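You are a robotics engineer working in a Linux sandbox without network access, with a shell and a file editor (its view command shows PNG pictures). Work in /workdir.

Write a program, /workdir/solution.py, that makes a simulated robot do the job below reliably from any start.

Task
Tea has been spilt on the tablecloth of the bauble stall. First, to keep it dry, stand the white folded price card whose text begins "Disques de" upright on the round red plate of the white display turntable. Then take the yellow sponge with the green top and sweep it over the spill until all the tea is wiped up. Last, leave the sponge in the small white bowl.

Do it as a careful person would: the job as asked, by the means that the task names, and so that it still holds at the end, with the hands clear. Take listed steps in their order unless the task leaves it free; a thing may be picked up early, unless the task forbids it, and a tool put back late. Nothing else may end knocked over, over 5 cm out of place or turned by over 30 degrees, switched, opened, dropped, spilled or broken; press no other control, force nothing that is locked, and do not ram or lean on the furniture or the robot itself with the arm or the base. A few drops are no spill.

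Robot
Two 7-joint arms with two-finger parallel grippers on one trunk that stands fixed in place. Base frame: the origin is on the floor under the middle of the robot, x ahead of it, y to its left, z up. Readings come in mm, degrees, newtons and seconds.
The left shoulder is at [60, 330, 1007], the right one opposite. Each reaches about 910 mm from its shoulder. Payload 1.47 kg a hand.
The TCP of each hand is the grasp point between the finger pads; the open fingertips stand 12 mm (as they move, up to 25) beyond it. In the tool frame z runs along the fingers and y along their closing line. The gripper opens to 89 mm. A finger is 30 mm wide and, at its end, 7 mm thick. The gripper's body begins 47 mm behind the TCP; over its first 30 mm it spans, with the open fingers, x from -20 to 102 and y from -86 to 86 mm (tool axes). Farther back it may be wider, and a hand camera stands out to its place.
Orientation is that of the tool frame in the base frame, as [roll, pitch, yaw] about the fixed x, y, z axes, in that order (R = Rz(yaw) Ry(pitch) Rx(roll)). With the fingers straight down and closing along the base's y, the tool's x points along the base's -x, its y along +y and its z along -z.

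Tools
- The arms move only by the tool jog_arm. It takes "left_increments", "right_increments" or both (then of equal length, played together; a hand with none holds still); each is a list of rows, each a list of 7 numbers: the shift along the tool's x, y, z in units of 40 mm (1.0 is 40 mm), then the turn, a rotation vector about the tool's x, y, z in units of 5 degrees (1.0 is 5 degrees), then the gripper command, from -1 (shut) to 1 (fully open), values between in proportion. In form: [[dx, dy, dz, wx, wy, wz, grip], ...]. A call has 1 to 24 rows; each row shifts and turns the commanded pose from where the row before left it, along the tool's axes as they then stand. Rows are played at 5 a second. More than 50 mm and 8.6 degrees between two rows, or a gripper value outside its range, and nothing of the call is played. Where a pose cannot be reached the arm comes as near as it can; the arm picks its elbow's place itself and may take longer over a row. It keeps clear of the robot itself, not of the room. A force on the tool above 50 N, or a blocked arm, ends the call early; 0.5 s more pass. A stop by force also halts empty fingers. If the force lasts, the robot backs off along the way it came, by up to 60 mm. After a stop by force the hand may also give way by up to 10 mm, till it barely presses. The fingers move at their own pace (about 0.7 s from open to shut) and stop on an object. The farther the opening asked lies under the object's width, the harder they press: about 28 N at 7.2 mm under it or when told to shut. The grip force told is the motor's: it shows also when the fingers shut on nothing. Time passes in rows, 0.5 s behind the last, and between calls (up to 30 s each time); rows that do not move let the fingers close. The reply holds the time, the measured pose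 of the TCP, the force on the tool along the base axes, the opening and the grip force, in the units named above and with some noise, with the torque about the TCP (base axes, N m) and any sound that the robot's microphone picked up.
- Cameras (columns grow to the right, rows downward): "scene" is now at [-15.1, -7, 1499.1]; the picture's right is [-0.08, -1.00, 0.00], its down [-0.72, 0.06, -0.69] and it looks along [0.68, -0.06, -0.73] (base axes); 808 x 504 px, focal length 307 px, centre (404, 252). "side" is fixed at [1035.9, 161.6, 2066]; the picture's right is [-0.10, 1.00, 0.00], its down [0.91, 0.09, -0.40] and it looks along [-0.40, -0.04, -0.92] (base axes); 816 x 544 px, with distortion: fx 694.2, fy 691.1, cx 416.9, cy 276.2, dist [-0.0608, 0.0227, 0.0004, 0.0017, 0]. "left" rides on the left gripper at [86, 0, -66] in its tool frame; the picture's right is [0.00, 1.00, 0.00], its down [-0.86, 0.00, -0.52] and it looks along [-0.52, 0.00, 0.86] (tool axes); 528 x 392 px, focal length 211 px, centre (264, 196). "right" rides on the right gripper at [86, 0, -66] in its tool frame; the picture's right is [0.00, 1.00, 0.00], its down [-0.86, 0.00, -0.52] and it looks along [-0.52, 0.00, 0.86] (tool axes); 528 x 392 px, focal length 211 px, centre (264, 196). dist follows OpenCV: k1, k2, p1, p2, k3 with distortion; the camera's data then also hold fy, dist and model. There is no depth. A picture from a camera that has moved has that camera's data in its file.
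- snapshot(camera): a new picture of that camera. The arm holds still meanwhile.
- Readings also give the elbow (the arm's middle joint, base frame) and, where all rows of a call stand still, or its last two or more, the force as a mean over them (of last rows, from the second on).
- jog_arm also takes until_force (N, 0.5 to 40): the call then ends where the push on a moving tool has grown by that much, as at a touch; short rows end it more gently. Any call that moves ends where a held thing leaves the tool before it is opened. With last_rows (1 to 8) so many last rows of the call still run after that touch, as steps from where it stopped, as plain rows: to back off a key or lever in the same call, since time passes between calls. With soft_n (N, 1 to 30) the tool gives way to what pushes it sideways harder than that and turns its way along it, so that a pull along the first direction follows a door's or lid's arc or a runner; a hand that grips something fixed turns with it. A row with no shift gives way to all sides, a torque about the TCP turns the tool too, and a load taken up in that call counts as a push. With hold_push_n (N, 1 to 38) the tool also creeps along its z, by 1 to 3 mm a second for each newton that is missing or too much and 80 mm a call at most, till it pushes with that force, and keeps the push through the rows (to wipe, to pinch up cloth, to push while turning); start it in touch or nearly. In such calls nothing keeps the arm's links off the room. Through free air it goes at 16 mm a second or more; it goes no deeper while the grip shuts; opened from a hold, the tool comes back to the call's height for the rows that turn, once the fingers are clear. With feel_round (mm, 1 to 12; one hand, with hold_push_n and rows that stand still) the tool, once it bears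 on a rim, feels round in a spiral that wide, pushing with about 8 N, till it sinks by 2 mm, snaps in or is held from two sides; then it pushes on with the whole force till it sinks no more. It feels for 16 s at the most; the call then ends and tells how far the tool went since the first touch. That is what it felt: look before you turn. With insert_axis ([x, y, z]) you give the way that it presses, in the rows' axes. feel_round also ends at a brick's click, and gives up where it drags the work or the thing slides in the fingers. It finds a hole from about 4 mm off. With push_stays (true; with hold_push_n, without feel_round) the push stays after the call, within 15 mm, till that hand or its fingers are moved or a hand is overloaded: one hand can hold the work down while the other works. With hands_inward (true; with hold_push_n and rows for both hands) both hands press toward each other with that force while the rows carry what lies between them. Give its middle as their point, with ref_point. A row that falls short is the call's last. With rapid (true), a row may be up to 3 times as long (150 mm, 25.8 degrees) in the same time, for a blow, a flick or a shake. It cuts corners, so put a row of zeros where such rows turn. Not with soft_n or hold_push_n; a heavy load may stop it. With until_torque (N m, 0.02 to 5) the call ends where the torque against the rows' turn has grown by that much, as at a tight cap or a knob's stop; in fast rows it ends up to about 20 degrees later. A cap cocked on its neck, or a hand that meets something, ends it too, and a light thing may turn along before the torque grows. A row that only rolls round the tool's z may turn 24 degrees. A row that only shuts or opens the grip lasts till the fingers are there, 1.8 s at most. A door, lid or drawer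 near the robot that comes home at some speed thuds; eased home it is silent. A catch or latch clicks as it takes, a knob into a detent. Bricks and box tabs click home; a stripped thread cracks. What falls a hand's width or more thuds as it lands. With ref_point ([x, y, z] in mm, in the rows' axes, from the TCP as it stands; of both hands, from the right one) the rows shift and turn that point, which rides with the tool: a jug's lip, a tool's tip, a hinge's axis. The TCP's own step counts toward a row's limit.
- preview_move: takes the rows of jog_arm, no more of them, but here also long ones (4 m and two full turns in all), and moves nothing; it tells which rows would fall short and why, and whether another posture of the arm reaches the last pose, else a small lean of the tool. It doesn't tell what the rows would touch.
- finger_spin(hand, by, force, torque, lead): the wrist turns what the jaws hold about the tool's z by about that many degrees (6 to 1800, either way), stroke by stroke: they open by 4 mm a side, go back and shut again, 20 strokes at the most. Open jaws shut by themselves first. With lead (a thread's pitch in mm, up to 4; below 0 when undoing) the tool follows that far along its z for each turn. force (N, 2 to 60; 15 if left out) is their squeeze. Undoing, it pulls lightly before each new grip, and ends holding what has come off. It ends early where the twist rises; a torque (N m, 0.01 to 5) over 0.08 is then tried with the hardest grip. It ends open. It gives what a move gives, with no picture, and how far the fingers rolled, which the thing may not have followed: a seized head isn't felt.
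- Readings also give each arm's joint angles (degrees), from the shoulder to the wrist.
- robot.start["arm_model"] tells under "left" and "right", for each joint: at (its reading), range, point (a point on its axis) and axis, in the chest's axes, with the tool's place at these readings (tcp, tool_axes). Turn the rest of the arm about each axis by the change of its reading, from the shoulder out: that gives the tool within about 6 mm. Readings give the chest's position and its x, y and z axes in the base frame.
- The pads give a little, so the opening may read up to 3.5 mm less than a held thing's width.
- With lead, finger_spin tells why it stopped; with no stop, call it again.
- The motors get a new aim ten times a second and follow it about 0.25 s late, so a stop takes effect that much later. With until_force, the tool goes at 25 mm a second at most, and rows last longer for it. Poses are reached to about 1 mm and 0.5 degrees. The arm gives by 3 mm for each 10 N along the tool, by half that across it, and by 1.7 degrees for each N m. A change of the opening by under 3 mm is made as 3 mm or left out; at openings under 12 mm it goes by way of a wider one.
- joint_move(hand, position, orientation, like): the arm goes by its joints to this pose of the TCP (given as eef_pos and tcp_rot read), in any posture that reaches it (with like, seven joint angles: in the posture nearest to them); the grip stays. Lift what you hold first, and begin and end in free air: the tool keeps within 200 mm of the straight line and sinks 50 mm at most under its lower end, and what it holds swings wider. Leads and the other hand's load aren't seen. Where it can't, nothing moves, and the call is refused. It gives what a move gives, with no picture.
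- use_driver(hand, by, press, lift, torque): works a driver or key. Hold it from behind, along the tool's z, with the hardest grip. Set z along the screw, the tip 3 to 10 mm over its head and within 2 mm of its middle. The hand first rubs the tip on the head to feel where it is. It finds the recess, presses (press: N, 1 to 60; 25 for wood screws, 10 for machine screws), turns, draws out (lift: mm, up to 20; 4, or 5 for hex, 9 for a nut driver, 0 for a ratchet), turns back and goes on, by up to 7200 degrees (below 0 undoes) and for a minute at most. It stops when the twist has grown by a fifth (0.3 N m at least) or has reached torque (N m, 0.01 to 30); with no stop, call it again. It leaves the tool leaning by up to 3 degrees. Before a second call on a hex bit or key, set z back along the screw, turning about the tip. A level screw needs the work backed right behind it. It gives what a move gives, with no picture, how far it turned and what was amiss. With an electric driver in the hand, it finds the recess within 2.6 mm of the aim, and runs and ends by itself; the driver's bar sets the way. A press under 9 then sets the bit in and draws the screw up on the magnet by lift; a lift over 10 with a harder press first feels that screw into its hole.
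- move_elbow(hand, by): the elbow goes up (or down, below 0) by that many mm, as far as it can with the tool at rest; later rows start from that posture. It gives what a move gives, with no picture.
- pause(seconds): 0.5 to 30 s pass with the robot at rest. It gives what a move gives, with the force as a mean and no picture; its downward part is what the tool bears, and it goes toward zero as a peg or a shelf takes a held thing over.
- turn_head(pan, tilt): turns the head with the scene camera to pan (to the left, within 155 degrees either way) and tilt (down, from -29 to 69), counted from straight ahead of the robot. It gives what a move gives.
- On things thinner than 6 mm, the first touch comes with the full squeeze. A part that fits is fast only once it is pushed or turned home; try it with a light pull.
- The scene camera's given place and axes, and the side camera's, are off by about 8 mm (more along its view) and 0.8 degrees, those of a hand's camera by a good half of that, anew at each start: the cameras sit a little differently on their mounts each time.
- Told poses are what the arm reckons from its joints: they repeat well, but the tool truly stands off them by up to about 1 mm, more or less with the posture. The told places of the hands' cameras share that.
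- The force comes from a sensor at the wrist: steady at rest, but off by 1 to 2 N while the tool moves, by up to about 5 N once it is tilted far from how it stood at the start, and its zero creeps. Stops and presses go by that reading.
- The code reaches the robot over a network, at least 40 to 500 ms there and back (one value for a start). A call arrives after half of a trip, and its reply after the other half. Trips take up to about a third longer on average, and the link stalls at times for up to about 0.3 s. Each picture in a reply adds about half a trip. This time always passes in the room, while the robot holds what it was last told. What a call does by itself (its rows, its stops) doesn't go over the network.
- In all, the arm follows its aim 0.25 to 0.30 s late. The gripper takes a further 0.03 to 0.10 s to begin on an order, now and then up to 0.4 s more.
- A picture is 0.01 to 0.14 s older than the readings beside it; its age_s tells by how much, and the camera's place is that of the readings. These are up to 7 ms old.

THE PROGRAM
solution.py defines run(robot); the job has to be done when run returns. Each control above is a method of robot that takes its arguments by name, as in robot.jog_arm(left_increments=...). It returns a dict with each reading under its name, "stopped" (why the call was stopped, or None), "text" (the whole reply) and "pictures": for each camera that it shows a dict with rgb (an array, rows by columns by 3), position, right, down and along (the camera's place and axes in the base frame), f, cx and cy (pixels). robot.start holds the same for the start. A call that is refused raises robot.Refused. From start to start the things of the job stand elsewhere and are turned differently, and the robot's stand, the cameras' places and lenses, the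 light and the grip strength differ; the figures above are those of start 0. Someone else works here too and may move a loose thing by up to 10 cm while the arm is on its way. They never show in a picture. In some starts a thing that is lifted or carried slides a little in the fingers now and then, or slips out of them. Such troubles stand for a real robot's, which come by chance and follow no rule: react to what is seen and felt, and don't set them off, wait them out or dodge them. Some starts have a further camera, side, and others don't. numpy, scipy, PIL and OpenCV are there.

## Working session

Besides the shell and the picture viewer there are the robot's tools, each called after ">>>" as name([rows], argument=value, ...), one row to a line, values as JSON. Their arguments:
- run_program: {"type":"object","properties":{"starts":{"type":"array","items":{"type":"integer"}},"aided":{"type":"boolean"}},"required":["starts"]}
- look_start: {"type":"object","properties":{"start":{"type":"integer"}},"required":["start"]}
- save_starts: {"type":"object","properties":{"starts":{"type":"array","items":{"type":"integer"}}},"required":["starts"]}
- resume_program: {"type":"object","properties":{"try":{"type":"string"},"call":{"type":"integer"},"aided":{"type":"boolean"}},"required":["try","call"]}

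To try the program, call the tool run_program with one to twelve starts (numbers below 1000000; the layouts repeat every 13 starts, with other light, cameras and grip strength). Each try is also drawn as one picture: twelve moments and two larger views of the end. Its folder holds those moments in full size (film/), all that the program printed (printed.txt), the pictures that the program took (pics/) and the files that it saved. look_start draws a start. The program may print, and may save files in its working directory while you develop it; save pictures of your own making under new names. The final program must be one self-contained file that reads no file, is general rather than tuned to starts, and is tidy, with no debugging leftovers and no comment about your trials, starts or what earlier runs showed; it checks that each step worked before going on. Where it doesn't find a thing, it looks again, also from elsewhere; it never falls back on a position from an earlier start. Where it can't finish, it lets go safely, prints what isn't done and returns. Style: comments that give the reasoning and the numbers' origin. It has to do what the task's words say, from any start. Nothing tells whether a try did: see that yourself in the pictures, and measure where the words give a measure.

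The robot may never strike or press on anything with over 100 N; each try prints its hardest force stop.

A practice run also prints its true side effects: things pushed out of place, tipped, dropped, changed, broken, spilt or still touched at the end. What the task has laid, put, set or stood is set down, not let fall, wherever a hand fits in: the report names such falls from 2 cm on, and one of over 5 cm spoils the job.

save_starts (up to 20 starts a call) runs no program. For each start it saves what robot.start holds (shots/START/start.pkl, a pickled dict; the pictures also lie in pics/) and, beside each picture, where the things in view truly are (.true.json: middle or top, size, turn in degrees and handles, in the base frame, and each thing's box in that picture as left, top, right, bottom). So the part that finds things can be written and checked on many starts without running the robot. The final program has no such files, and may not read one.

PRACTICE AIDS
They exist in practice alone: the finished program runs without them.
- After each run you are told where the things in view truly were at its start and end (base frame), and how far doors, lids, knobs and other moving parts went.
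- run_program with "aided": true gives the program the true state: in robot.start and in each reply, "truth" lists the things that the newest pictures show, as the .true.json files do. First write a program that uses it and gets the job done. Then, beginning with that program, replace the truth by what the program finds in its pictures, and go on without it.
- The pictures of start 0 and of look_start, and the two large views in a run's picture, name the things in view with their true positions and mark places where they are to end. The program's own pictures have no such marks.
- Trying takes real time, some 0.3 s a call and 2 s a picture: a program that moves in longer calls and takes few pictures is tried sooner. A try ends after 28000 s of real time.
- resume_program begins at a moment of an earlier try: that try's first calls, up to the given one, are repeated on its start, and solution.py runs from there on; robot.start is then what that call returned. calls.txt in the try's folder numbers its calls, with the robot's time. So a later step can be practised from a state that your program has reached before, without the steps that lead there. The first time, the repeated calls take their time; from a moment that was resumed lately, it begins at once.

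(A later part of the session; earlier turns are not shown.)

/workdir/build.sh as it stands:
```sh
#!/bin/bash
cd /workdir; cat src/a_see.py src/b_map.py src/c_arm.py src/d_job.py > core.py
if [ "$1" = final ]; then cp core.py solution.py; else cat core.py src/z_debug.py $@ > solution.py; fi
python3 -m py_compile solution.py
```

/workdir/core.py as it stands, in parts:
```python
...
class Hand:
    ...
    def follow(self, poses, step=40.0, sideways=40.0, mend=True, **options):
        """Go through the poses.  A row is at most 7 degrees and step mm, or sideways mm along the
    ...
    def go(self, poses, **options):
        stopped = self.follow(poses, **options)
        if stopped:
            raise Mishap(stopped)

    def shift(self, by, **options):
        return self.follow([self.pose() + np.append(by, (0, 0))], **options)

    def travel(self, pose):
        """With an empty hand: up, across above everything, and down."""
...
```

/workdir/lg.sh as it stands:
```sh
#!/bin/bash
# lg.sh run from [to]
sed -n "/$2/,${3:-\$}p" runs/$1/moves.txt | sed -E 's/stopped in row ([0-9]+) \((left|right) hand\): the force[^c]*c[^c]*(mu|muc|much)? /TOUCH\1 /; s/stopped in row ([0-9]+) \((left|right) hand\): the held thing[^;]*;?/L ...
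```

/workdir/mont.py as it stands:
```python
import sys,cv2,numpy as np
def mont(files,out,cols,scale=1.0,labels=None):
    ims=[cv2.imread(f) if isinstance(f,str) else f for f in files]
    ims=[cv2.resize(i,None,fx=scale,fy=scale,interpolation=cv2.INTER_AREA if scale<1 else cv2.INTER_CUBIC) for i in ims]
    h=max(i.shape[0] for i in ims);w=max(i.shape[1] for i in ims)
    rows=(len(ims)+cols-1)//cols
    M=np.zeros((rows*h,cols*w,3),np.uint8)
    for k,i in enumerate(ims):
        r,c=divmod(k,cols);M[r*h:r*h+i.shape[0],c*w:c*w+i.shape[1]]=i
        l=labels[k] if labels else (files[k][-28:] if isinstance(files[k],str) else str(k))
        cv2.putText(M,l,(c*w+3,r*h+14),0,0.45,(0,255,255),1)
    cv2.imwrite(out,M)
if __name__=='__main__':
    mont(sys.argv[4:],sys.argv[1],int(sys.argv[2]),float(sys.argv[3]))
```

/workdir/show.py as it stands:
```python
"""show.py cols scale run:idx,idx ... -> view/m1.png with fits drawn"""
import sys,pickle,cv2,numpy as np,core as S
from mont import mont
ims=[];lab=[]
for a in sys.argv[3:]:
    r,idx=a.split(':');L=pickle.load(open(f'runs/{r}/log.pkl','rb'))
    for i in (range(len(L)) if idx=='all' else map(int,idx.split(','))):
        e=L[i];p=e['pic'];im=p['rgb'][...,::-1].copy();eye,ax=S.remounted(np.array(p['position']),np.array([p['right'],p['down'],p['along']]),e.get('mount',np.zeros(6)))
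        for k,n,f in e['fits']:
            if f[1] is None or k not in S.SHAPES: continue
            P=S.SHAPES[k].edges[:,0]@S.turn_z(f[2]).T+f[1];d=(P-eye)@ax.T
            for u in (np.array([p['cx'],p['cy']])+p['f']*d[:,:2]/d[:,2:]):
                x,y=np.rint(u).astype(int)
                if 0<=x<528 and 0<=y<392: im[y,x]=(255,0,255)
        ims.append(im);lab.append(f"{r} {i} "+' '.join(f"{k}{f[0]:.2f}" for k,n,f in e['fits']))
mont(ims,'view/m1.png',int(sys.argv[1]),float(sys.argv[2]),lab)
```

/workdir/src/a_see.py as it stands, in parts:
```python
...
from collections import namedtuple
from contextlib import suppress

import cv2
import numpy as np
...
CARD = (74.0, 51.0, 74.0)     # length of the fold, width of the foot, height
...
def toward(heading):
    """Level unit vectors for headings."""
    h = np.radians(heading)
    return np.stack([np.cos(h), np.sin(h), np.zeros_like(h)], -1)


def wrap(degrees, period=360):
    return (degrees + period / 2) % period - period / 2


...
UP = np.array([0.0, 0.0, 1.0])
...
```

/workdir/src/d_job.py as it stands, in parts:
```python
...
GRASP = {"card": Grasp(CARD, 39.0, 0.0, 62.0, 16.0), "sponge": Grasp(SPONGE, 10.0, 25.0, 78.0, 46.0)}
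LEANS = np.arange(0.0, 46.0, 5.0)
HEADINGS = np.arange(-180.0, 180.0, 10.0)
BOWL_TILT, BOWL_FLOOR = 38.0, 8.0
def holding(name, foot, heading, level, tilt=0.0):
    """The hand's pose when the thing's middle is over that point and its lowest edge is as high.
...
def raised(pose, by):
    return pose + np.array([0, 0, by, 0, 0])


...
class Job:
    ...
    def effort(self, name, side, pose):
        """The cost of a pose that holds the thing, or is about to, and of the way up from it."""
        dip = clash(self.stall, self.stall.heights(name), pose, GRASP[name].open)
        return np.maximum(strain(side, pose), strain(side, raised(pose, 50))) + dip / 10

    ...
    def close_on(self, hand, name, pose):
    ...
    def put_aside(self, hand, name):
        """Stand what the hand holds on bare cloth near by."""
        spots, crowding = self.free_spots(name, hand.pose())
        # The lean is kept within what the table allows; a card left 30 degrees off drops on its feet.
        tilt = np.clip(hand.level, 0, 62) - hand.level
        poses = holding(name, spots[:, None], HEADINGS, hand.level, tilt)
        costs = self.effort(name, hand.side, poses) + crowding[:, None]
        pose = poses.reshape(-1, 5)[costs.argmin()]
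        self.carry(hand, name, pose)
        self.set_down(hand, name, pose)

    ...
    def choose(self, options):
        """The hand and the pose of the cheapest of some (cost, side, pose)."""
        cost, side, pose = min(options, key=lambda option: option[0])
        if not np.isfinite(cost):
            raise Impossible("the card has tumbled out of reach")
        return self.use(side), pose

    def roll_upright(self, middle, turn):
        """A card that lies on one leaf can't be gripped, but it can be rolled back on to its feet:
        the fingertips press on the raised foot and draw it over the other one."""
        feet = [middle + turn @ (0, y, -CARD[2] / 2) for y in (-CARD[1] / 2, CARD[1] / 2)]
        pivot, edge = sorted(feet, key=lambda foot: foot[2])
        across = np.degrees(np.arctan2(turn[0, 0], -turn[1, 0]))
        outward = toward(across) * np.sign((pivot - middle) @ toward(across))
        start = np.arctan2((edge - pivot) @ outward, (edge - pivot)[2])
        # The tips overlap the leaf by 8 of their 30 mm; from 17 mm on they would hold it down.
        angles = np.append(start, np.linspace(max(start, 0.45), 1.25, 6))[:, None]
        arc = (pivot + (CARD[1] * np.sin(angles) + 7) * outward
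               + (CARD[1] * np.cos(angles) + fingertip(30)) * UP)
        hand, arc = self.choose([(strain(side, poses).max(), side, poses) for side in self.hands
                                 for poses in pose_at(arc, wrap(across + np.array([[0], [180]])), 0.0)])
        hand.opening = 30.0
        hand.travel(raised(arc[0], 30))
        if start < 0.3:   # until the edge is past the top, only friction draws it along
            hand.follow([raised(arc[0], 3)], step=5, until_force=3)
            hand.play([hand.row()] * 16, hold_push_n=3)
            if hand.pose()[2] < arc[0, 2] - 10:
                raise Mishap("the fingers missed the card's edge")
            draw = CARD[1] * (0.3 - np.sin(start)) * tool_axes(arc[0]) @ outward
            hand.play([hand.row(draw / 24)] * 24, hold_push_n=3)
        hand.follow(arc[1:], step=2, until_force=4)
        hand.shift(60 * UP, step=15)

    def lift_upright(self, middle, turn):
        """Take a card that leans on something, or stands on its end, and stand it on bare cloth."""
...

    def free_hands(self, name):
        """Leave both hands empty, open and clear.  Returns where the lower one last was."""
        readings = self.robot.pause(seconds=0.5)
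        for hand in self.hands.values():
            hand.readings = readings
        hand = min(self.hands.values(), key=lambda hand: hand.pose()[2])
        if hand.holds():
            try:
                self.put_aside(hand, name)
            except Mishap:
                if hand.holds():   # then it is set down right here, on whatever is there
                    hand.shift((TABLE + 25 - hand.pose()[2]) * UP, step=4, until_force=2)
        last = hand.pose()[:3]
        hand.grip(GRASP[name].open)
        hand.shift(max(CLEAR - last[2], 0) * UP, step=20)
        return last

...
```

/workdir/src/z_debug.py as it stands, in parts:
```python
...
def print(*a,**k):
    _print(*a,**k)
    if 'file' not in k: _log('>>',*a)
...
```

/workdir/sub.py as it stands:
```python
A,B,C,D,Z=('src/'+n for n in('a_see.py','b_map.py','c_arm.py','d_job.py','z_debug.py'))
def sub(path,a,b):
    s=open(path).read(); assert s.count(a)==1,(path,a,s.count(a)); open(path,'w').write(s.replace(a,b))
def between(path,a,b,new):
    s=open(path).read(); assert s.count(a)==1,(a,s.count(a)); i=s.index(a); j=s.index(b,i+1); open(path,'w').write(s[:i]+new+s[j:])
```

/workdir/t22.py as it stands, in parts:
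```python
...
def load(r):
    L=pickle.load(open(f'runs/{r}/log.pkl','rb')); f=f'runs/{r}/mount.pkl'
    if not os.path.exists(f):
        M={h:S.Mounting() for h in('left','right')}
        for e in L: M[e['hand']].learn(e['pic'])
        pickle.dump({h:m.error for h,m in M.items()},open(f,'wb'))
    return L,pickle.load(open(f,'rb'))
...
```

```bash
cd /workdir && ./lg.sh 029_start27 '^72 ' '/^150 /' | grep -v "mounting\|joint_move\|pause\|snap\|fit card" | cut -c1-190 | sed 's/ s\[[^]]*\]//; s/ q \[[^]]*\]//' | awk 'NR<22 || NR>42'; echo; ./lg.sh 029_start25 'tumbled 0.93 .636' '/^175 /' | grep "hold_push\|{" | cut -c1-190 | sed 's/ s\[.*//; s/ q \[[^]]*\]//'
```

```text
73 t152.8 l 5  [606,256,947] [180,-5,-8] [-0,0,0] 61.5 0.1  
75 t155.4 l 7  [490,256,913] [-179,-40,-33] [-0,0,-0] 61.5 0.0  
   tumbled 0.79 [620.5 245.5 787] [-1.   -0.01 -0.01] c[619,246,787]y-144.0t90 s[710,2 24 s
77 t183.6 l 14  [616,222,868] [179,14,-101] [0,0,-0] 79.5 0.1  
78 t184.4 l 1  [616,223,845] [179,14,-101] [0,1,0] 79.5 0.1  
79 t187.0 l 8 {4} [615,224,797] [179,14,-100] [0,0,-0] 79.5 0.1  
80 t200.2 l 13  [615,224,800] [179,15,-100] [-1,0,6] 23.2 16.3  c[627,258,791]y150.0t92 b[563,231,782]
81 t201.6 l 4  [615,224,812] [-179,14,-100] [0,1,-0] 16.8 0.6  
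82 t202.9 l 3  [615,224,850] [-179,14,-100] [-0,0,0] 16.5 0.1  
83 t208.6 l 24  [634,106,861] [-179,-61,-27] [-1,1,-0] 16.5 0.1  
84 t209.4 l 1  [635,107,862] [-180,-61,-20] [-1,1,-0] 16.5 0.0  
>> Looking again: the card slipped out of the fingers
88 t214.7 l 3  [635,107,862] [-179,-61,-20] [-1,1,-0] 62.3 0.0  
89 t215.9 l 3  [634,107,914] [-179,-61,-20] [-1,1,-0] 62.3 0.0  
90 t217.2 l 3  [634,108,1030] [-179,-61,-20] [-1,1,-0] 62.3 0.1  
91 t220.2 l 12  [408,529,1029] [179,0,19] [-0,0,0] 62.3 0.0  
93 t228.6 l 13  [540,43,926] [179,-22,-21] [-0,0,0] 62.3 0.1  
95 t230.8 l 5  [562,204,916] [179,-36,-20] [-0,1,-0] 62.3 0.2  
97 t233.5 l 5  [626,133,944] [-179,-5,-21] [-0,0,0] 62.3 0.0  
99 t236.2 l 6  [508,115,913] [-179,-43,-21] [-0,1,-0] 62.3 0.1  
   tumbled 0.82 [623.5 266.  788] [-1.    0.    0.03] c[622,267,787]y-73.0t90 s[710,20 24 s
   tumbled 0.76 [639.  277.  791] [-1.    0.   -0.01] c[638,280,787]y-53.0t90 s[710,20 29 s
132 t372.4 l 4  [551,195,920] [-180,-28,-5] [-0,1,0] 62.1 0.1  
134 t374.2 l 5  [556,364,917] [179,-32,-5] [-0,1,0] 62.1 0.2  
136 t375.9 l 4  [624,286,946] [-180,-5,-4] [0,0,0] 62.1 0.1  
138 t378.3 l 7  [510,286,913] [179,-41,-30] [-0,1,-0] 62.1 0.2  
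   tumbled 0.77 [642.5 277.5 787. ] [-1.    0.05 -0.02] c[638,280,787]y-53.0t90 s[710,20 27 s
140 t410.1 l 14  [639,255,870] [-179,15,-95] [-0,0,-0] 80.0 0.0  
141 t411.1 l 1  [639,254,842] [179,14,-95] [-0,0,0] 80.0 0.2  
142 t413.5 l 8 {4} [640,255,798] [179,15,-95] [-0,0,0] 80.0 0.0  
143 t419.4 l 13  [640,254,799] [179,15,-95] [-0,-1,3] 19.1 7.1  c[647,290,792]y-165.0t87 b[591,264,775]
144 t421.7 l 4  [639,255,812] [-179,15,-95] [0,0,-0] 18.0 3.6  c[645,293,803]y-108.0t84 b[592,265,783]
145 t423.0 l 3  [639,254,847] [-179,15,-95] [-0,0,-0] 18.0 3.4  c[645,292,837]y-107.0t84 b[592,264,818]
146 t429.2 l 24  [785,291,844] [-179,-61,6] [-0,1,-0] 18.0 2.9  c[785,294,805]y6.0t8 b[818,248,832]
147 t430.1 l 1  [784,289,844] [179,-61,0] [-0,2,-0] 18.0 3.6  c[784,292,805]y-1.0t8 b[811,243,832]
148 t430.9 l 1  [785,290,832] [179,-61,0] [-0,1,-0] 18.0 3.7  c[785,293,792]y-1.0t8 b[812,243,819]
149 t432.1 l 14 {2} [785,291,831] [179,-61,0] [-0,2,-0] 17.7 2.9 TOUCH3 c[785,294,791]y-2.0t6 b[811,244,818]
150 t433.7 l 3  [785,290,831] [-179,-61,-0] [-0,2,0] 61.5 0.1  

77 t195.7 l 6 {3} [633,425,824] [-180,-0,94] [0,0,0] 30.0 0.1  
78 t199.5 l 16 {'hold_push_n': 3} [633,426,818] [-180,-0,94] [0,0,2] 30.4 0.7  
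79 t204.9 l 24 {'hold_push_n': 3} [631,457,815] [180,0,94] [0,0,2] 30.0 0.3  
80 t208.4 l 24 {4} [631,475,811] [179,0,94] [1,-1,-0] 29.6 0.1 TOUCH15 c[636,376,762]y7.0t109
82 pause {'seconds': 0.5}
83 pause {'seconds': 0.7}
109 t309.1 l 6 {3} [633,409,824] [-179,-0,97] [0,0,0] 30.0 0.1  
110 t312.8 l 16 {'hold_push_n': 3} [633,409,819] [-179,0,97] [0,0,1] 30.0 0.2  
111 t318.2 l 24 {'hold_push_n': 3} [629,440,803] [179,-0,97] [0,-0,0] 30.0 0.0  
112 t323.6 l 24 {4} [625,469,798] [179,-0,97] [0,0,0] 30.0 0.3  
113 t325.2 l 5 {4} [625,472,789] [179,0,97] [0,-2,2] 30.0 0.1  
115 pause {'seconds': 0.5}
116 pause {'seconds': 0.7}
139 t418.7 l 6 {3} [631,410,823] [-179,0,97] [-0,0,0] 30.0 0.1  
140 t422.5 l 16 {'hold_push_n': 3} [631,410,819] [-179,0,97] [-0,-0,2] 30.0 0.1  
141 t427.9 l 24 {'hold_push_n': 3} [627,441,817] [-179,0,97] [-0,0,2] 30.0 0.1  
142 t433.3 l 24 {4} [624,474,789] [179,0,97] [0,-0,0] 30.0 0.0  
143 t434.1 l 1 {4} [624,474,789] [-179,0,97] [0,-2,0] 30.0 0.0  
145 pause {'seconds': 0.5}
146 pause {'seconds': 0.7}
169 t527.3 l 6 {3} [634,399,825] [180,0,97] [0,-0,0] 30.0 0.1  
170 t531.1 l 16 {'hold_push_n': 3} [634,399,818] [180,0,97] [0,0,2] 30.0 0.2  
171 t536.5 l 24 {'hold_push_n': 3} [629,430,817] [179,0,97] [0,0,2] 30.0 0.5  
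172 t541.9 l 24 {4} [625,463,791] [180,0,97] [-0,-0,0] 30.0 0.1  
173 t542.7 l 1 {4} [625,463,788] [180,0,97] [-0,-0,0] 30.0 0.1  
175 pause {'seconds': 0.5}
```

```bash
cd /workdir && export OMP_NUM_THREADS=1 OPENBLAS_NUM_THREADS=1; grep "snap" runs/029_start27/moves.txt | awk '$1>55 && $1<165 {printf "%s:%s ", $1,$5}'; echo; python3 show.py 3 1 029_start27:21,22,23,24,37,38
```

```text
62:17 64:18 66:19 68:20 70:21 72:22 74:23 76:24 94:25 96:26 98:27 100:28 102:29 104:30 106:31 108:32 125:33 127:34 129:35 131:36 133:37 135:38 137:39 139:40 159:41 161:42 163:43 
```

View /workdir/view/m1.png

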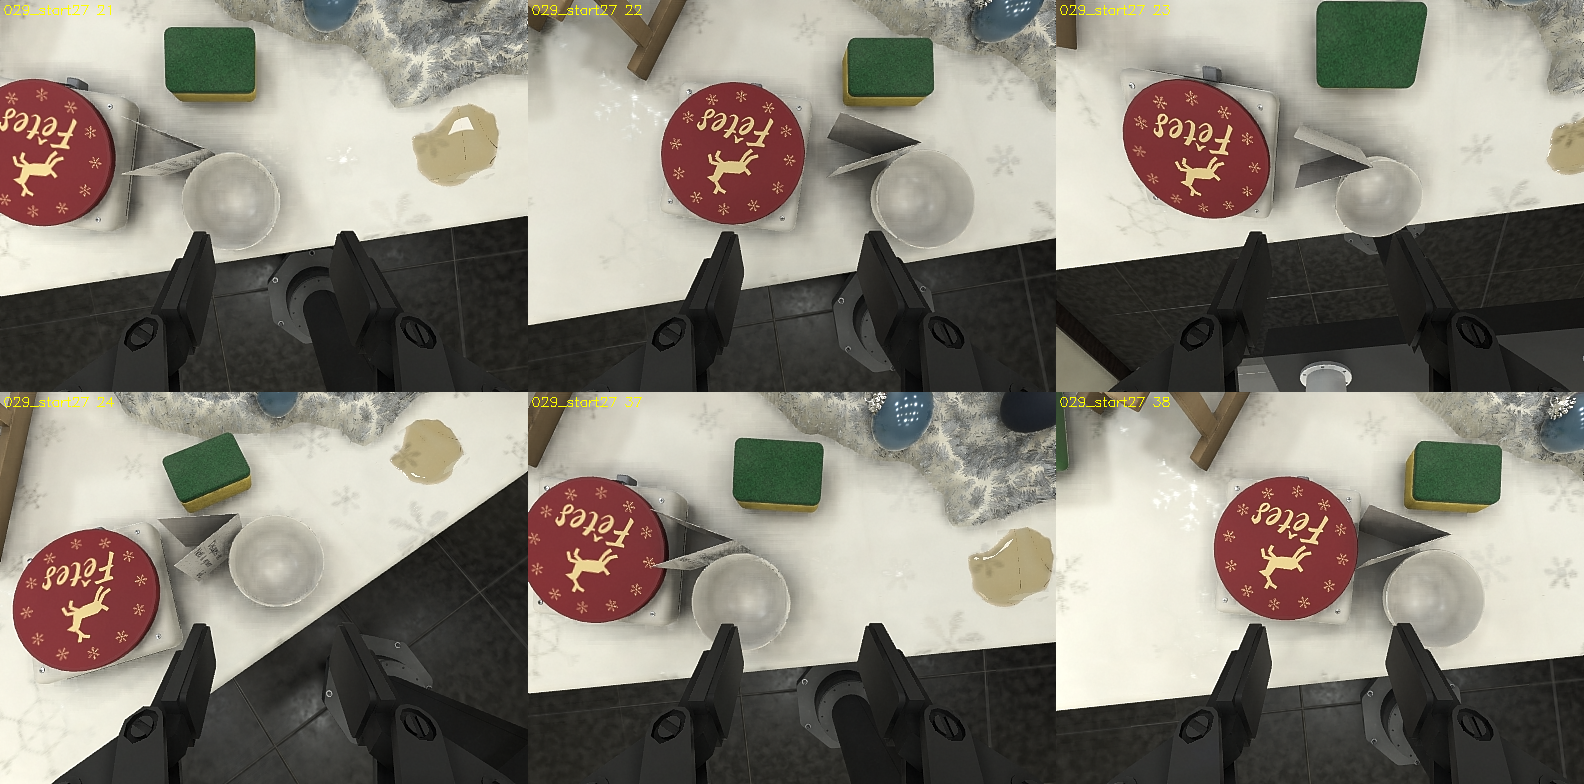

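```bash
cd /workdir && python3 - <<'EOF'
import pickle,glob
s=pickle.load(open(sorted(glob.glob('shots/*/start.pkl'))[0],'rb'))
m=s['arm_model']['left']
print([j['range'] for j in (m['joints'] if 'joints' in m else m.values()) if isinstance(j,dict) and 'range' in j] or m)
EOF
grep -n "def lift_upright" -A22 src/d_job.py | head -5; grep -n "^14[0-9] \|^7[5-7] " runs/029_start27/calls.txt | head -4
```

```text
{'at': [36.24, -26.13, -16.53, 127.22, -7.3, 78.04, -157.14], 'range': [[-175.0, 175.0], [-116.0, 118.0], [-175.0, 175.0], [-3.0, 181.0], [-175.0, 175.0], [-95.0, 178.0], [-175.0, 175.0]], 'point': [[60.0, 330.0, 0.0], [60.0, 330.0, 0.0], [-44.1, 406.3, 263.1], [1.2, 391.6, 285.2], [328.5, 264.4, 289.6], [328.5, 264.4, 289.6], [398.6, 234.9, 192.6]], 'axis': [[0.0, 0.0, -1.0], [0.5912, 0.8065, 0.0], [0.3552, -0.2603, -0.8978], [0.3607, 0.9242, -0.1253], [-0.9016, 0.3799, 0.2068], [0.3882, 0.9216, -0.0009], [0.0, 0.001, 1.0]], 'slides': [False, False, False, False, False, False, False], 'tcp': [398.6, 234.7, 42.8], 'tool_axes': [[-1.0, -0.0004, 0.0], [-0.0004, 1.0, -0.001], [0.0, -0.001, -1.0]]}
430:    def lift_upright(self, middle, turn):
431-        """Take a card that leans on something, or stands on its end, and stand it on bare cloth."""
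432-        middle = middle + 12 * turn[2, 0] * turn[:, 0]   # toward the fold's higher end
433-        along, options = np.degrees(np.arctan2(-turn[0, 1], turn[1, 1])), []
434-        for heading in (along, wrap(along + 180)):
75:75 155.4 s jog_arm
76:76 155.4 s snapshot
77:77 183.6 s jog_arm
140:140 410.1 s jog_arm
```

```bash
cd /workdir && python3 - <<'EOF'
from sub import *
between(D,'    def lift_upright(','    def free_hands(','''    def lift_upright(self, middle, turn):
        """Take a card that leans on something, or stands on its end, and stand it on bare cloth.

        The grip is toward the fold's higher end: by 12 mm or, beside the bowl or the turntable,
        by 40 mm, which keeps the fingertips above them.
        """
        along, options = np.degrees(np.arctan2(-turn[0, 1], turn[1, 1])), []
        for heading, off in product((along, wrap(along + 180)), (12, 40)):
            slope = np.arctan2(turn[:, 2] @ toward(heading), turn[2, 2])
            foot = (middle + off * turn[2, 0] * turn[:, 0]
                    - (CARD[2] * np.cos(slope) + CARD[0] * abs(np.sin(slope))) / 2 * UP)
            for level, side in product(np.degrees(slope) + np.arange(-15, 65, 5), self.hands):
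                pose = holding("card", foot, heading, level, -np.degrees(slope))
                cost = self.effort("card", side, pose) + ((level - 20) / 50) ** 2 + off / 60
                options.append((cost if -25 < level < 92 else np.inf, side, (pose, level, off)))
        hand, (pose, level, off) = self.choose(options)
        hand.opening, hand.level = GRASP["card"].open, level
        hand.travel(raised(pose, 70))
        self.close_on(hand, "card", pose)
        hand.shift(15 * UP, step=5)
        if off > 12:   # it hangs lower than a card held at its middle, so it is turned up first
            above = raised(pose, 70)
            hand.go([above, np.append(above[:4], min(level, LEANS_MOST))], step=15)
        self.put_aside(hand, "card")

''')
sub(D,'''        # The lean is kept within what the table allows; a card left 30 degrees off drops on its feet.
        tilt = np.clip(hand.level, 0, 62) - hand.level''','''        # A card that is let go up to 30 degrees off level drops on to its feet.
        tilt = np.clip(hand.level, 0, LEANS_MOST) - hand.level''')
sub(D,'''HEADINGS = np''','''LEANS_MOST = 62.0   # beyond this the wrist would come down on the table
HEADINGS = np''')
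sub(A,'from contextlib import suppress\n','from contextlib import suppress\nfrom itertools import product\n')
sub(D,'''        # The tips overlap the leaf by 8 of their 30 mm; from 17 mm on they would hold it down.''','''        # The tips overlap the leaf by 12 of their 30 mm; from 17 mm on they would hold it down.''')
sub(D,'(CARD[1] * np.sin(angles) + 7)','(CARD[1] * np.sin(angles) + 3)')
sub(D,'hand.follow(arc[1:], step=2, until_force=4)','hand.follow(arc[1:], step=2, until_force=3)')
EOF
./build.sh
```

```text
(no output)
```

>>> run_program(starts=[29,30,31,32,33,34], aided=true)

```text
start 29: the program ran to its end; ended at 448 s after 182 calls; force stops 0; side effects: none; picture: runs/030_start29/film.png
truly, at the start (base frame, mm): christmas disc price card middle [524.0, -343.0, 787.0], turned -47.0 degrees; turntable top [588.0, 273.0, 796.0], turned 117.0 degrees; sponge middle [615.0, -33.0, 766.0]; weighing bowl middle [655.0, 100.0, 774.0], turned -96.0 degrees; turntable plate middle [588.0, 273.0, 792.0], turned to 0.0 degrees (shut 0.0, open 360.0); display turntable middle [588.0, 273.0, 768.0], turned 117.0 degrees; turntable switch middle [664.0, 304.0, 767.0], slid to 0.0 (shut 0.0, open 14.0); acrylic disc middle [567.0, -453.0, 751.0], turned -60.0 degrees; bauble middle [741.0, -147.0, 814.0], turned -27.0 degrees; acrylic disc middle [644.0, -387.0, 751.0], turned -52.0 degrees; bauble cap middle [757.0, -115.0, 823.0], turned -27.0 degrees; wooden peg middle [463.0, -513.0, 746.0], turned -90.0 degrees; bauble middle [753.0, -323.0, 790.0], turned -33.0 degrees; bauble middle [770.0, -253.0, 787.0], turned -32.0 degrees; bauble cap middle [764.0, 1.0, 795.0], turned -25.0 degrees; bauble cap middle [773.0, -293.0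, 797.0], turned -33.0 degrees
truly, at the end (base frame, mm): christmas disc price card middle [587.0, 273.0, 833.0], turned 90.0 degrees; turntable top [588.0, 273.0, 796.0], turned 117.0 degrees; sponge middle [666.0, 109.0, 799.0]; weighing bowl middle [655.0, 100.0, 774.0], turned -96.0 degrees; turntable plate middle [588.0, 273.0, 792.0], turned to -0.2 degrees (shut 0.0, open 360.0); display turntable middle [588.0, 273.0, 768.0], turned 117.0 degrees; turntable switch middle [664.0, 304.0, 767.0], slid to 0.0 (shut 0.0, open 14.0); wooden peg middle [463.0, -513.0, 746.0], turned -90.0 degrees; eighteen euro price card middle [535.0, -648.0, 753.0], turned -86.0 degrees; acrylic disc middle [567.0, -453.0, 751.0], turned -60.0 degrees; acrylic disc middle [600.0, -556.0, 751.0], turned -70.0 degrees; bauble cap middle [643.0, -680.0, 830.0], turned -56.0 degrees; bauble middle [629.0, -672.0, 797.0], turned -56.0 degrees; speckled card stand middle [639.0, -660.0, 761.0], turned -89.0 degrees; acrylic disc middle [669.0, -491.0, 751.0], turned -62.0 degrees; acrylic disc middle [644.0, -387.0, 751.0], turned -52.0 degrees
truly, parts that move: turntable plate turns from 0 (shut) to 360 (open) degrees: 0 at the start, -0.3 to 0 on the way, -0.2 at the end; turntable switch slides from 0 (shut) to 14 (open) mm: 0 at the start, 0 to 0 on the way, 0 at the end
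Looking again: the right arm fell short
Looking again: stopped in row 9 (left hand): the held thing left the tool; the commanded pose is now the measu
Looking again: stopped in row 11 (right hand): the held thing left the tool; the commanded pose is now the mea
tea left 0
Done.

start 30: the program ran to its end; ended at 198 s after 104 calls; force stops 0; side effects: none; picture: runs/030_start30/film.png
truly, at the start (base frame, mm): christmas disc price card middle [522.0, -217.0, 787.0], turned 3.0 degrees; turntable top [612.0, 540.0, 796.0], turned 4.0 degrees; sponge middle [585.0, 44.0, 766.0]; weighing bowl middle [614.0, 200.0, 774.0], turned 169.0 degrees; bauble middle [741.0, -47.0, 814.0], turned -27.0 degrees; bauble cap middle [757.0, -15.0, 823.0], turned -27.0 degrees; acrylic disc middle [644.0, -287.0, 751.0], turned -52.0 degrees; bauble middle [770.0, -153.0, 787.0], turned -32.0 degrees; bauble middle [749.0, 70.0, 786.0], turned -25.0 degrees; bauble cap middle [788.0, -123.0, 794.0], turned -32.0 degrees; acrylic disc middle [567.0, -353.0, 751.0], turned -60.0 degrees; bauble middle [753.0, -223.0, 790.0], turned -33.0 degrees; bauble cap middle [773.0, -193.0, 797.0], turned -33.0 degrees; bauble cap middle [764.0, 101.0, 795.0], turned -25.0 degrees; turntable switch middle [611.0, 458.0, 767.0], slid to 0.0 (shut 0.0, open 14.0); bauble cap middle [776.0, -273.0, 795.0], turned -36.0 degrees
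truly, at the end (base frame, mm): christmas disc price card middle [607.0, 540.0, 833.0], turned 80.0 degrees; turntable top [612.0, 540.0, 796.0], turned 5.0 degrees; sponge middle [624.0, 209.0, 800.0]; weighing bowl middle [614.0, 200.0, 774.0], turned 169.0 degrees; turntable plate middle [612.0, 540.0, 792.0], turned to 0.2 degrees (shut 0.0, open 360.0); display turntable middle [612.0, 540.0, 768.0], turned 4.0 degrees; turntable switch middle [611.0, 458.0, 767.0], slid to 0.0 (shut 0.0, open 14.0); eighteen euro price card middle [535.0, -548.0, 753.0], turned -86.0 degrees; wooden peg middle [463.0, -413.0, 746.0], turned -90.0 degrees; bauble cap middle [643.0, -580.0, 830.0], turned -56.0 degrees; bauble middle [629.0, -572.0, 797.0], turned -56.0 degrees; acrylic disc middle [600.0, -456.0, 751.0], turned -70.0 degrees; bauble cap middle [642.0, -695.0, 831.0], turned -64.0 degrees; speckled card stand middle [639.0, -560.0, 761.0], turned -89.0 degrees; bauble middle [630.0, -689.0, 797.0], turned -64.0 degrees; acrylic disc middle [567.0, -353.0, 751.0], turned -60.0 degrees
truly, parts that move: turntable switch slides from 0 (shut) to 14 (open) mm: 0 at the start, 0 to 0 on the way, 0 at the end; turntable plate turns from 0 (shut) to 360 (open) degrees: 0 at the start, 0 to 0.2 on the way, 0.2 at the end; cash box key turns from 0 (shut) to 90 (open) degrees: 0 at the start, 0 to 0 on the way, 0 at the end; cash box lid turns from 0 (shut) to 105 (open) degrees: -0 at the start, -0 to -0 on the way, -0 at the end
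tea left 0
Done.

start 31: the program ran to its end; ended at 310 s after 158 calls; force stops 0; side effects: none; picture: runs/030_start31/film.png
truly, at the start (base frame, mm): christmas disc price card middle [617.0, -298.0, 787.0], turned -56.0 degrees; turntable top [561.0, 309.0, 796.0], turned 44.0 degrees; sponge middle [594.0, -43.0, 766.0]; weighing bowl middle [580.0, 106.0, 774.0], turned -8.0 degrees; turntable plate middle [561.0, 309.0, 792.0], turned to 0.0 degrees (shut 0.0, open 360.0); display turntable middle [561.0, 309.0, 768.0], turned 44.0 degrees; turntable switch middle [613.0, 245.0, 767.0], slid to 0.0 (shut 0.0, open 14.0); bauble middle [741.0, -147.0, 814.0], turned -27.0 degrees; bauble cap middle [757.0, -115.0, 823.0], turned -27.0 degrees; acrylic disc middle [644.0, -387.0, 751.0], turned -52.0 degrees; acrylic disc middle [567.0, -453.0, 751.0], turned -60.0 degrees; bauble cap middle [764.0, 1.0, 795.0], turned -25.0 degrees
truly, at the end (base frame, mm): christmas disc price card middle [563.0, 306.0, 833.0], turned 140.0 degrees; turntable top [561.0, 309.0, 796.0], turned 42.0 degrees; sponge middle [590.0, 114.0, 800.0]; weighing bowl middle [580.0, 106.0, 774.0], turned -8.0 degrees; turntable plate middle [561.0, 309.0, 792.0], turned to -1.6 degrees (shut 0.0, open 360.0); display turntable middle [561.0, 309.0, 768.0], turned 44.0 degrees; turntable switch middle [613.0, 246.0, 767.0], slid to 0.3 (shut 0.0, open 14.0); wooden peg middle [463.0, -513.0, 746.0], turned -90.0 degrees; eighteen euro price card middle [535.0, -648.0, 753.0], turned -86.0 degrees; acrylic disc middle [567.0, -453.0, 751.0], turned -60.0 degrees; acrylic disc middle [600.0, -556.0, 751.0], turned -70.0 degrees; bauble cap middle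 [643.0, -680.0, 830.0], turned -56.0 degrees; bauble middle [629.0, -672.0, 797.0], turned -56.0 degrees; speckled card stand middle [639.0, -660.0, 761.0], turned -89.0 degrees; acrylic disc middle [669.0, -491.0, 751.0], turned -62.0 degrees; acrylic disc middle [644.0, -387.0, 751.0], turned -52.0 degrees
truly, parts that move: turntable plate turns from 0 (shut) to 360 (open) degrees: 0 at the start, -1.6 to 0 on the way, -1.6 at the end; turntable switch slides from 0 (shut) to 14 (open) mm: 0 at the start, 0 to 0.4 on the way, 0.3 at the end
Looking again: stopped in row 22 (right hand): the held thing left the tool; the commanded pose is now the mea
Looking again: stopped in row 14 (right hand): the held thing left the tool; the commanded pose is now the mea
Looking again: stopped in row 17 (left hand): the held thing left the tool; the commanded pose is now the meas
tea left 0
Done.

start 32: the program ran to its end; ended at 211 s after 108 calls; force stops 0; side effects: none; picture: runs/030_start32/film.png
truly, at the start (base frame, mm): christmas disc price card middle [464.0, -216.0, 787.0], turned 70.0 degrees; turntable top [567.0, 522.0, 796.0], turned -43.0 degrees; sponge middle [506.0, 37.0, 766.0]; weighing bowl middle [516.0, 170.0, 774.0], turned -91.0 degrees; bauble middle [691.0, -47.0, 814.0], turned -27.0 degrees; bauble cap middle [707.0, -15.0, 823.0], turned -27.0 degrees; bauble middle [720.0, -153.0, 787.0], turned -32.0 degrees; turntable switch middle [506.0, 467.0, 767.0], slid to 0.0 (shut 0.0, open 14.0); bauble cap middle [738.0, -123.0, 794.0], turned -32.0 degrees; bauble cap middle [723.0, -193.0, 797.0], turned -33.0 degrees; bauble middle [703.0, -223.0, 790.0], turned -33.0 degrees; acrylic disc middle [594.0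, -287.0, 751.0], turned -52.0 degrees; bauble middle [699.0, 70.0, 786.0], turned -25.0 degrees; turntable plate middle [567.0, 522.0, 792.0], turned to 0.0 degrees (shut 0.0, open 360.0); bauble cap middle [726.0, -273.0, 795.0], turned -36.0 degrees; bauble middle [768.0, -197.0, 787.0], turned -87.0 degrees
truly, at the end (base frame, mm): christmas disc price card middle [571.0, 516.0, 833.0], turned 101.0 degrees; turntable top [567.0, 522.0, 796.0], turned -43.0 degrees; sponge middle [525.0, 180.0, 799.0]; weighing bowl middle [516.0, 170.0, 774.0], turned -90.0 degrees; turntable plate middle [567.0, 522.0, 792.0], turned to 0.4 degrees (shut 0.0, open 360.0); display turntable middle [567.0, 522.0, 768.0], turned -43.0 degrees; turntable switch middle [506.0, 467.0, 767.0], slid to 0.0 (shut 0.0, open 14.0); bauble cap middle [593.0, -580.0, 830.0], turned -56.0 degrees; eighteen euro price card middle [485.0, -548.0, 753.0], turned -86.0 degrees; bauble middle [579.0, -572.0, 797.0], turned -56.0 degrees; wooden peg middle [413.0, -413.0, 746.0], turned -90.0 degrees; bauble cap middle [592.0, -695.0, 831.0], turned -64.0 degrees; acrylic disc middle [550.0, -456.0, 751.0], turned -70.0 degrees; speckled card stand middle [589.0, -560.0, 761.0], turned -89.0 degrees; bauble middle [580.0, -689.0, 797.0], turned -64.0 degrees; cash box key middle [721.0, 777.0, 790.0], turned to 0.0 degrees (shut 0.0, open 90.0)
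truly, parts that move: turntable switch slides from 0 (shut) to 14 (open) mm: 0 at the start, 0 to 0 on the way, 0 at the end; turntable plate turns from 0 (shut) to 360 (open) degrees: 0 at the start, 0 to 0.4 on the way, 0.4 at the end; cash box key turns from 0 (shut) to 90 (open) degrees: 0 at the start, 0 to 0 on the way, 0 at the end
tea left 0
Done.

start 33: the program ran to its end; ended at 308 s after 121 calls; force stops 0; side effects: none; picture: runs/030_start33/film.png
truly, at the start (base frame, mm): christmas disc price card middle [554.0, -313.0, 787.0], turned 74.0 degrees; turntable top [632.0, 407.0, 796.0], turned -145.0 degrees; sponge middle [621.0, -41.0, 766.0]; weighing bowl middle [555.0, 166.0, 774.0], turned -93.0 degrees; turntable plate middle [632.0, 407.0, 792.0], turned to 0.0 degrees (shut 0.0, open 360.0); display turntable middle [632.0, 407.0, 768.0], turned -145.0 degrees; bauble middle [741.0, -147.0, 814.0], turned -27.0 degrees; bauble cap middle [764.0, 1.0, 795.0], turned -25.0 degrees; bauble cap middle [757.0, -115.0, 823.0], turned -27.0 degrees; bauble middle [749.0, -30.0, 786.0], turned -25.0 degrees; acrylic disc middle [644.0, -387.0, 751.0], turned -52.0 degrees; bauble middle [770.0, -253.0, 787.0], turned -32.0 degrees; acrylic disc middle [567.0, -453.0, 751.0], turned -60.0 degrees; bauble cap middle [788.0, -223.0, 794.0], turned -32.0 degrees; bauble middle [753.0, -323.0, 790.0], turned -33.0 degrees; bauble cap middle [773.0, -293.0, 797.0], turned -33.0 degrees
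truly, at the end (base frame, mm): christmas disc price card middle [633.0, 407.0, 833.0], turned -81.0 degrees; turntable top [632.0, 407.0, 796.0], turned -145.0 degrees; sponge middle [564.0, 176.0, 799.0]; weighing bowl middle [555.0, 166.0, 774.0], turned -93.0 degrees; turntable switch middle [591.0, 478.0, 767.0], slid to 0.0 (shut 0.0, open 14.0); turntable plate middle [632.0, 407.0, 792.0], turned to -0.2 degrees (shut 0.0, open 360.0); display turntable middle [632.0, 407.0, 768.0], turned -145.0 degrees; wooden peg middle [463.0, -513.0, 746.0], turned -90.0 degrees; cash box key middle [771.0, 677.0, 790.0], turned to 0.0 degrees (shut 0.0, open 90.0); eighteen euro price card middle [535.0, -648.0, 753.0], turned -86.0 degrees; acrylic disc middle [567.0, -453.0, 751.0], turned -60.0 degrees; acrylic disc middle [600.0, -556.0, 751.0], turned -70.0 degrees; bauble cap middle [643.0, -680.0, 830.0], turned -56.0 degrees; bauble middle [629.0, -672.0, 797.0], turned -56.0 degrees; cash box lid middle [850.0, 675.0, 826.0], turned to -0.0 degrees (shut 0.0, open 105.0); speckled card stand middle [639.0, -660.0, 761.0], turned -89.0 degrees
truly, parts that move: turntable plate turns from 0 (shut) to 360 (open) degrees: 0 at the start, -0.2 to 0 on the way, -0.2 at the end; turntable switch slides from 0 (shut) to 14 (open) mm: 0 at the start, 0 to 0 on the way, 0 at the end; cash box key turns from 0 (shut) to 90 (open) degrees: 0 at the start, 0 to 0 on the way, 0 at the end; cash box lid turns from 0 (shut) to 105 (open) degrees: -0 at the start, -0 to -0 on the way, -0 at the end
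tea left 0
Done.

start 34: the program ran to its end; ended at 395 s after 188 calls; force stops 0; side effects: none; picture: runs/030_start34/film.png
truly, at the start (base frame, mm): christmas disc price card middle [558.0, -283.0, 787.0], turned 97.0 degrees; turntable top [633.0, 445.0, 796.0], turned -21.0 degrees; sponge middle [704.0, 25.0, 766.0]; weighing bowl middle [610.0, 150.0, 774.0], turned -90.0 degrees; turntable switch middle [598.0, 371.0, 767.0], slid to 0.0 (shut 0.0, open 14.0); turntable plate middle [633.0, 445.0, 792.0], turned to 0.0 degrees (shut 0.0, open 360.0); display turntable middle [633.0, 445.0, 768.0], turned -21.0 degrees; bauble middle [791.0, -96.0, 814.0], turned -27.0 degrees; bauble cap middle [807.0, -65.0, 823.0], turned -27.0 degrees; acrylic disc middle [617.0, -403.0, 751.0], turned -60.0 degrees; acrylic disc middle [694.0, -337.0, 751.0], turned -52.0 degrees; wooden peg middle [513.0, -463.0, 746.0], turned -90.0 degrees
truly, at the end (base frame, mm): christmas disc price card middle [632.0, 446.0, 833.0], turned -60.0 degrees; turntable top [633.0, 445.0, 796.0], turned -21.0 degrees; sponge middle [620.0, 159.0, 800.0]; weighing bowl middle [610.0, 150.0, 774.0], turned -89.0 degrees; turntable plate middle [633.0, 445.0, 792.0], turned to 0.1 degrees (shut 0.0, open 360.0); turntable switch middle [598.0, 371.0, 767.0], slid to 0.0 (shut 0.0, open 14.0); display turntable middle [633.0, 445.0, 768.0], turned -21.0 degrees; wooden peg middle [513.0, -463.0, 746.0], turned -90.0 degrees; eighteen euro price card middle [585.0, -598.0, 753.0], turned -86.0 degrees; bauble cap middle [693.0, -629.0, 830.0], turned -56.0 degrees; bauble middle [679.0, -622.0, 797.0], turned -56.0 degrees; acrylic disc middle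 [650.0, -506.0, 751.0], turned -70.0 degrees; acrylic disc middle [617.0, -403.0, 751.0], turned -60.0 degrees; speckled card stand middle [689.0, -610.0, 761.0], turned -89.0 degrees; bauble middle [680.0, -738.0, 797.0], turned -64.0 degrees; acrylic disc middle [719.0, -441.0, 751.0], turned -62.0 degrees
truly, parts that move: turntable switch slides from 0 (shut) to 14 (open) mm: 0 at the start, 0 to 0 on the way, 0 at the end; turntable plate turns from 0 (shut) to 360 (open) degrees: 0 at the start, 0 to 0.1 on the way, 0.1 at the end; cash box key turns from 0 (shut) to 90 (open) degrees: 0 at the start, 0 to 0 on the way, 0 at the end
Looking again: stopped in row 20 (left hand): the held thing left the tool; the commanded pose is now the meas
Looking again: stopped in row 5 (left hand): the held thing left the tool; the commanded pose is now the measu
Looking again: stopped in row 13 (left hand): the held thing left the tool; the commanded pose is now the meas
Looking again: the card had tumbled
tea left 0
Done.
```

```bash
cd /workdir; python3 ev.py 030 | cut -c1-150 | grep -v "plan sponge\|^>>  hand\|^>> t hand\|Done"
```

```text
== 030_start29
 w0.82 w0.25
 plan card right [525 -342 817 -46 35] None
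>> Looking again: the right arm fell short
 plan card left [537 110 813 39 0] None
 plan card left [538 78 813 40 0] None
84l [585 215 873] F1 o14.7 LEFT c[534,153,800]y61.0t30 s[615,-33,766] 
 fit card 2 0.56 e26
 fit card 4 0.55 e7
   tumbled 1.0 [534.  153.5 801.5] [-0.49  0.01  0.87] c[534,153,800]y61.0t29 s[615,-33 19 s
   tumbled 0.94 [533.5 153.  801.5] [ 0.49 -0.01  0.87] c[534,153,800]y61.0t29 s[615,-33 23 s
114r [541 104 850] F0 o14.7 LEFT c[553,117,787]y80.0t0 s[615,-33,766] 
>> ht hand): the held thing left the tool; the c
 plan card left [558 116 813 -99 0] None
>> tea left 0
 fit sponge 2 0.49 e3
Fmax 3.9
== 030_start30
 w0.26 w0.87
 plan card left [522 -216 817 3 25] None
>> tea left 0
 fit sponge 2 0.49 e9
Fmax 3.2
== 030_start31
 w0.82 w0.26
 plan card right [618 -298 817 -56 40] None
52r [ 595 -235  833] F0 o15.6 LEFT c[594,-239,787]y66.0t0 s[594,-43,766] 
>> ht hand): the held thing left the tool; the c
58r [ 411 -529 1031] F0 o61.6    [-12, 16, -22, 87, -173, -77, 164]
 plan card right [594 -240 817 66 40] None
70r [677  -9 864] F0 o15.6 LEFT c[669,-43,787]y84.0t0 s[594,-43,766] 
>> ht hand): the held thing left the tool; the c
 plan card left [670 -43 817 -96 25] None
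92l [596 268 878] F1 o15.2 LEFT c[644,225,787]y139.0t0 s[594,-43,766] 
 plan card left [645 227 813 -40 0] None
>> tea left 0
 fit sponge 2 0.5 e7
Fmax 3.4
== 030_start32
 w0.32 w0.77
 plan card left [464 -216 816 -109 15] None
>> tea left 0
 fit sponge 2 0.51 e6
Fmax 3.4
== 030_start33
 w0.29 w0.75
 plan card right [555 -312 813 74 0] [540 -280 813 -40 0]
 plan card left [540 -280 817 -40 30] None
>> tea left 0
 fit sponge 2 0.47 e2
Fmax 3.5
== 030_start34
3l [ 437  276 1030] F0 o88.8    [-34, -24, 35, 125, 14, 74, 175] w0.32 w0.77
 plan card left [559 -282 817 -84 35] None
 fit card 1 0.33 e86
 plan card left [641 -244 817 -81 40] None
67l [626  28 864] F1 o15.2 LEFT c[623,28,787]y120.0t0 s[704,25,766] 
 plan card left [624 27 814 -59 5] None
 fit card 1 0.64 e1
82l [624  30 863] F1 o17.6 LEFT c[626,20,787]y102.0t0 s[704,25,766] 
 plan card left [627 19 814 -78 5] None
97l [706 128 851] F0 o15.2 LEFT c[698,116,803]y71.0t33 s[704,25,766] 
 fit card 2 0.55 e6
 fit card 4 0.54 e6
   tumbled 0.89 [693. 117. 802.] [-0.54  0.    0.84] c[693,118,801]y67.0t32 s[704,25, 25 s
>> Looking again: the card had tumbled
 plan card left [738 138 816 -20 15] None
>> tea left 0
 fit sponge 2 0.44 e13
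 fit card 2 0.64 e4
Fmax 3.3
```

```bash
cd /workdir && ./lg.sh 030_start29 'plan card right' '/^72 /' | grep -v "mounting\|joint_move\|pause\|snap" | cut -c1-190 | sed 's/ s\[.*//'
```

```text
   plan card right [ 525. -342.  817.  -46.   35.] None
45 t94.4 r 1  [521,-268,914] [-179,-0,-1] [-0,-0,0] 61.9 0.1 q [-6,2,14,123,0,54,9]  
46 t97.4 r 10  [524,-342,872] [-180,-35,-45] [-0,-0,0] 61.9 0.0 q [-19,-1,24,141,-61,29,103]  
   fit card 1 0.74 [ 527.5 -345.   750. ] 133.8 err [ 3.5 -2. ] 0.8 0.1s
48 t99.6 r 1  [528,-345,861] [-180,-35,-46] [0,-0,0] 61.9 0.1 q [-19,1,24,140,-64,30,106]  
49 t102.3 r 8 {4} [526,-345,817] [179,-34,-46] [-0,0,0] 61.9 0.1 q [-18,8,22,139,-77,29,117]  
50 t106.7 r 13  [526,-345,817] [179,-34,-46] [-0,-0,0] 17.8 6.2 q [-18,8,22,139,-77,29,117]  c[524,-343,788]y-47.0t0
51 t107.9 r 1  [527,-344,832] [179,-34,-46] [0,-0,0] 17.8 5.7 q [-19,6,22,140,-72,29,113]  c[524,-343,803]y-47.0t0
52 t113.8 r 24  [554,-119,835] [179,-34,90] [-0,0,0] 17.8 6.1 q [-6,48,18,79,-153,-53,80]  c[554,-123,806]y89.0t0
53 t118.0 r 17  [566,144,876] [-179,-35,71] [-0,-0,0] 17.8 6.1 q [35,70,-7,23,-148,-59,133]  c[565,141,846]y71.0t1
54 t119.1 r 7  [567,146,876] [-180,-35,71] [-0,-0,0] 17.8 6.2 q [36,70,-8,23,-147,-59,133]  c[566,143,846]y70.0t1
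>> Looking again: the right arm fell short
56 t121.7 r 1  [566,145,878] [-179,-35,71] [-0,-0,0] 17.8 5.9 q [36,70,-8,24,-146,-59,133]  c[566,143,849]y70.0t1
57 t124.5 r 5  [540,110,866] [179,-35,39] [-0,-0,0] 17.8 6.7 q [60,43,-31,78,-141,-31,154]  c[538,109,837]y39.0t0
58 t126.0 r 3  [539,110,832] [179,-35,39] [-0,-0,0] 17.8 6.0 q [58,44,-28,81,-138,-26,151]  c[538,108,803]y39.0t0
59 t129.0 r 14 {2} [539,111,817] [-179,-34,40] [-0,-0,0] 17.8 6.1 q [56,45,-26,81,-137,-25,148] TOUCH10 c[537,109,787]y39.0t0
60 t130.9 r 3  [539,111,816] [-179,-34,40] [-0,-0,0] 61.6 0.0 q [56,45,-26,81,-137,-25,148]  
61 t132.5 r 3  [539,109,872] [180,-34,40] [-0,0,0] 61.6 0.1 q [60,43,-33,78,-138,-32,152]  
62 t134.0 r 3  [539,110,872] [-179,-34,40] [-0,-0,0] 61.6 0.0 q [60,43,-33,78,-138,-32,152]  
63 t135.6 r 3  [539,110,914] [-179,-34,40] [-0,-0,0] 61.6 0.1 q [63,42,-38,74,-139,-39,155]  
64 t137.2 r 3  [539,110,1028] [180,-34,40] [0,0,0] 61.6 0.1 q [61,45,-46,51,-139,-59,164]  
65 t141.6 r 17  [411,-530,1030] [-179,-0,-19] [-0,-0,-0] 61.6 0.0 q [20,33,-78,89,-147,-84,140]  
67 t150.5 l 13  [444,49,927] [-179,-21,-24] [0,-0,0] 88.9 0.1 q [21,-8,15,140,-5,26,17]  
69 t153.8 l 4  [453,193,919] [-179,-30,0] [0,-0,0] 88.9 0.0 q [3,-22,17,157,-18,15,38]  
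   fit card 2 0.83 [537.  109.5 750. ] 39.2 err [0.  0] 0.2 0.4s
   plan card left [537. 110. 813.  39.   0.] None
71 t158.9 l 9  [536,110,867] [-179,0,39] [0,-0,0] 61.9 0.1 q [3,18,23,112,-9,51,70]  
```

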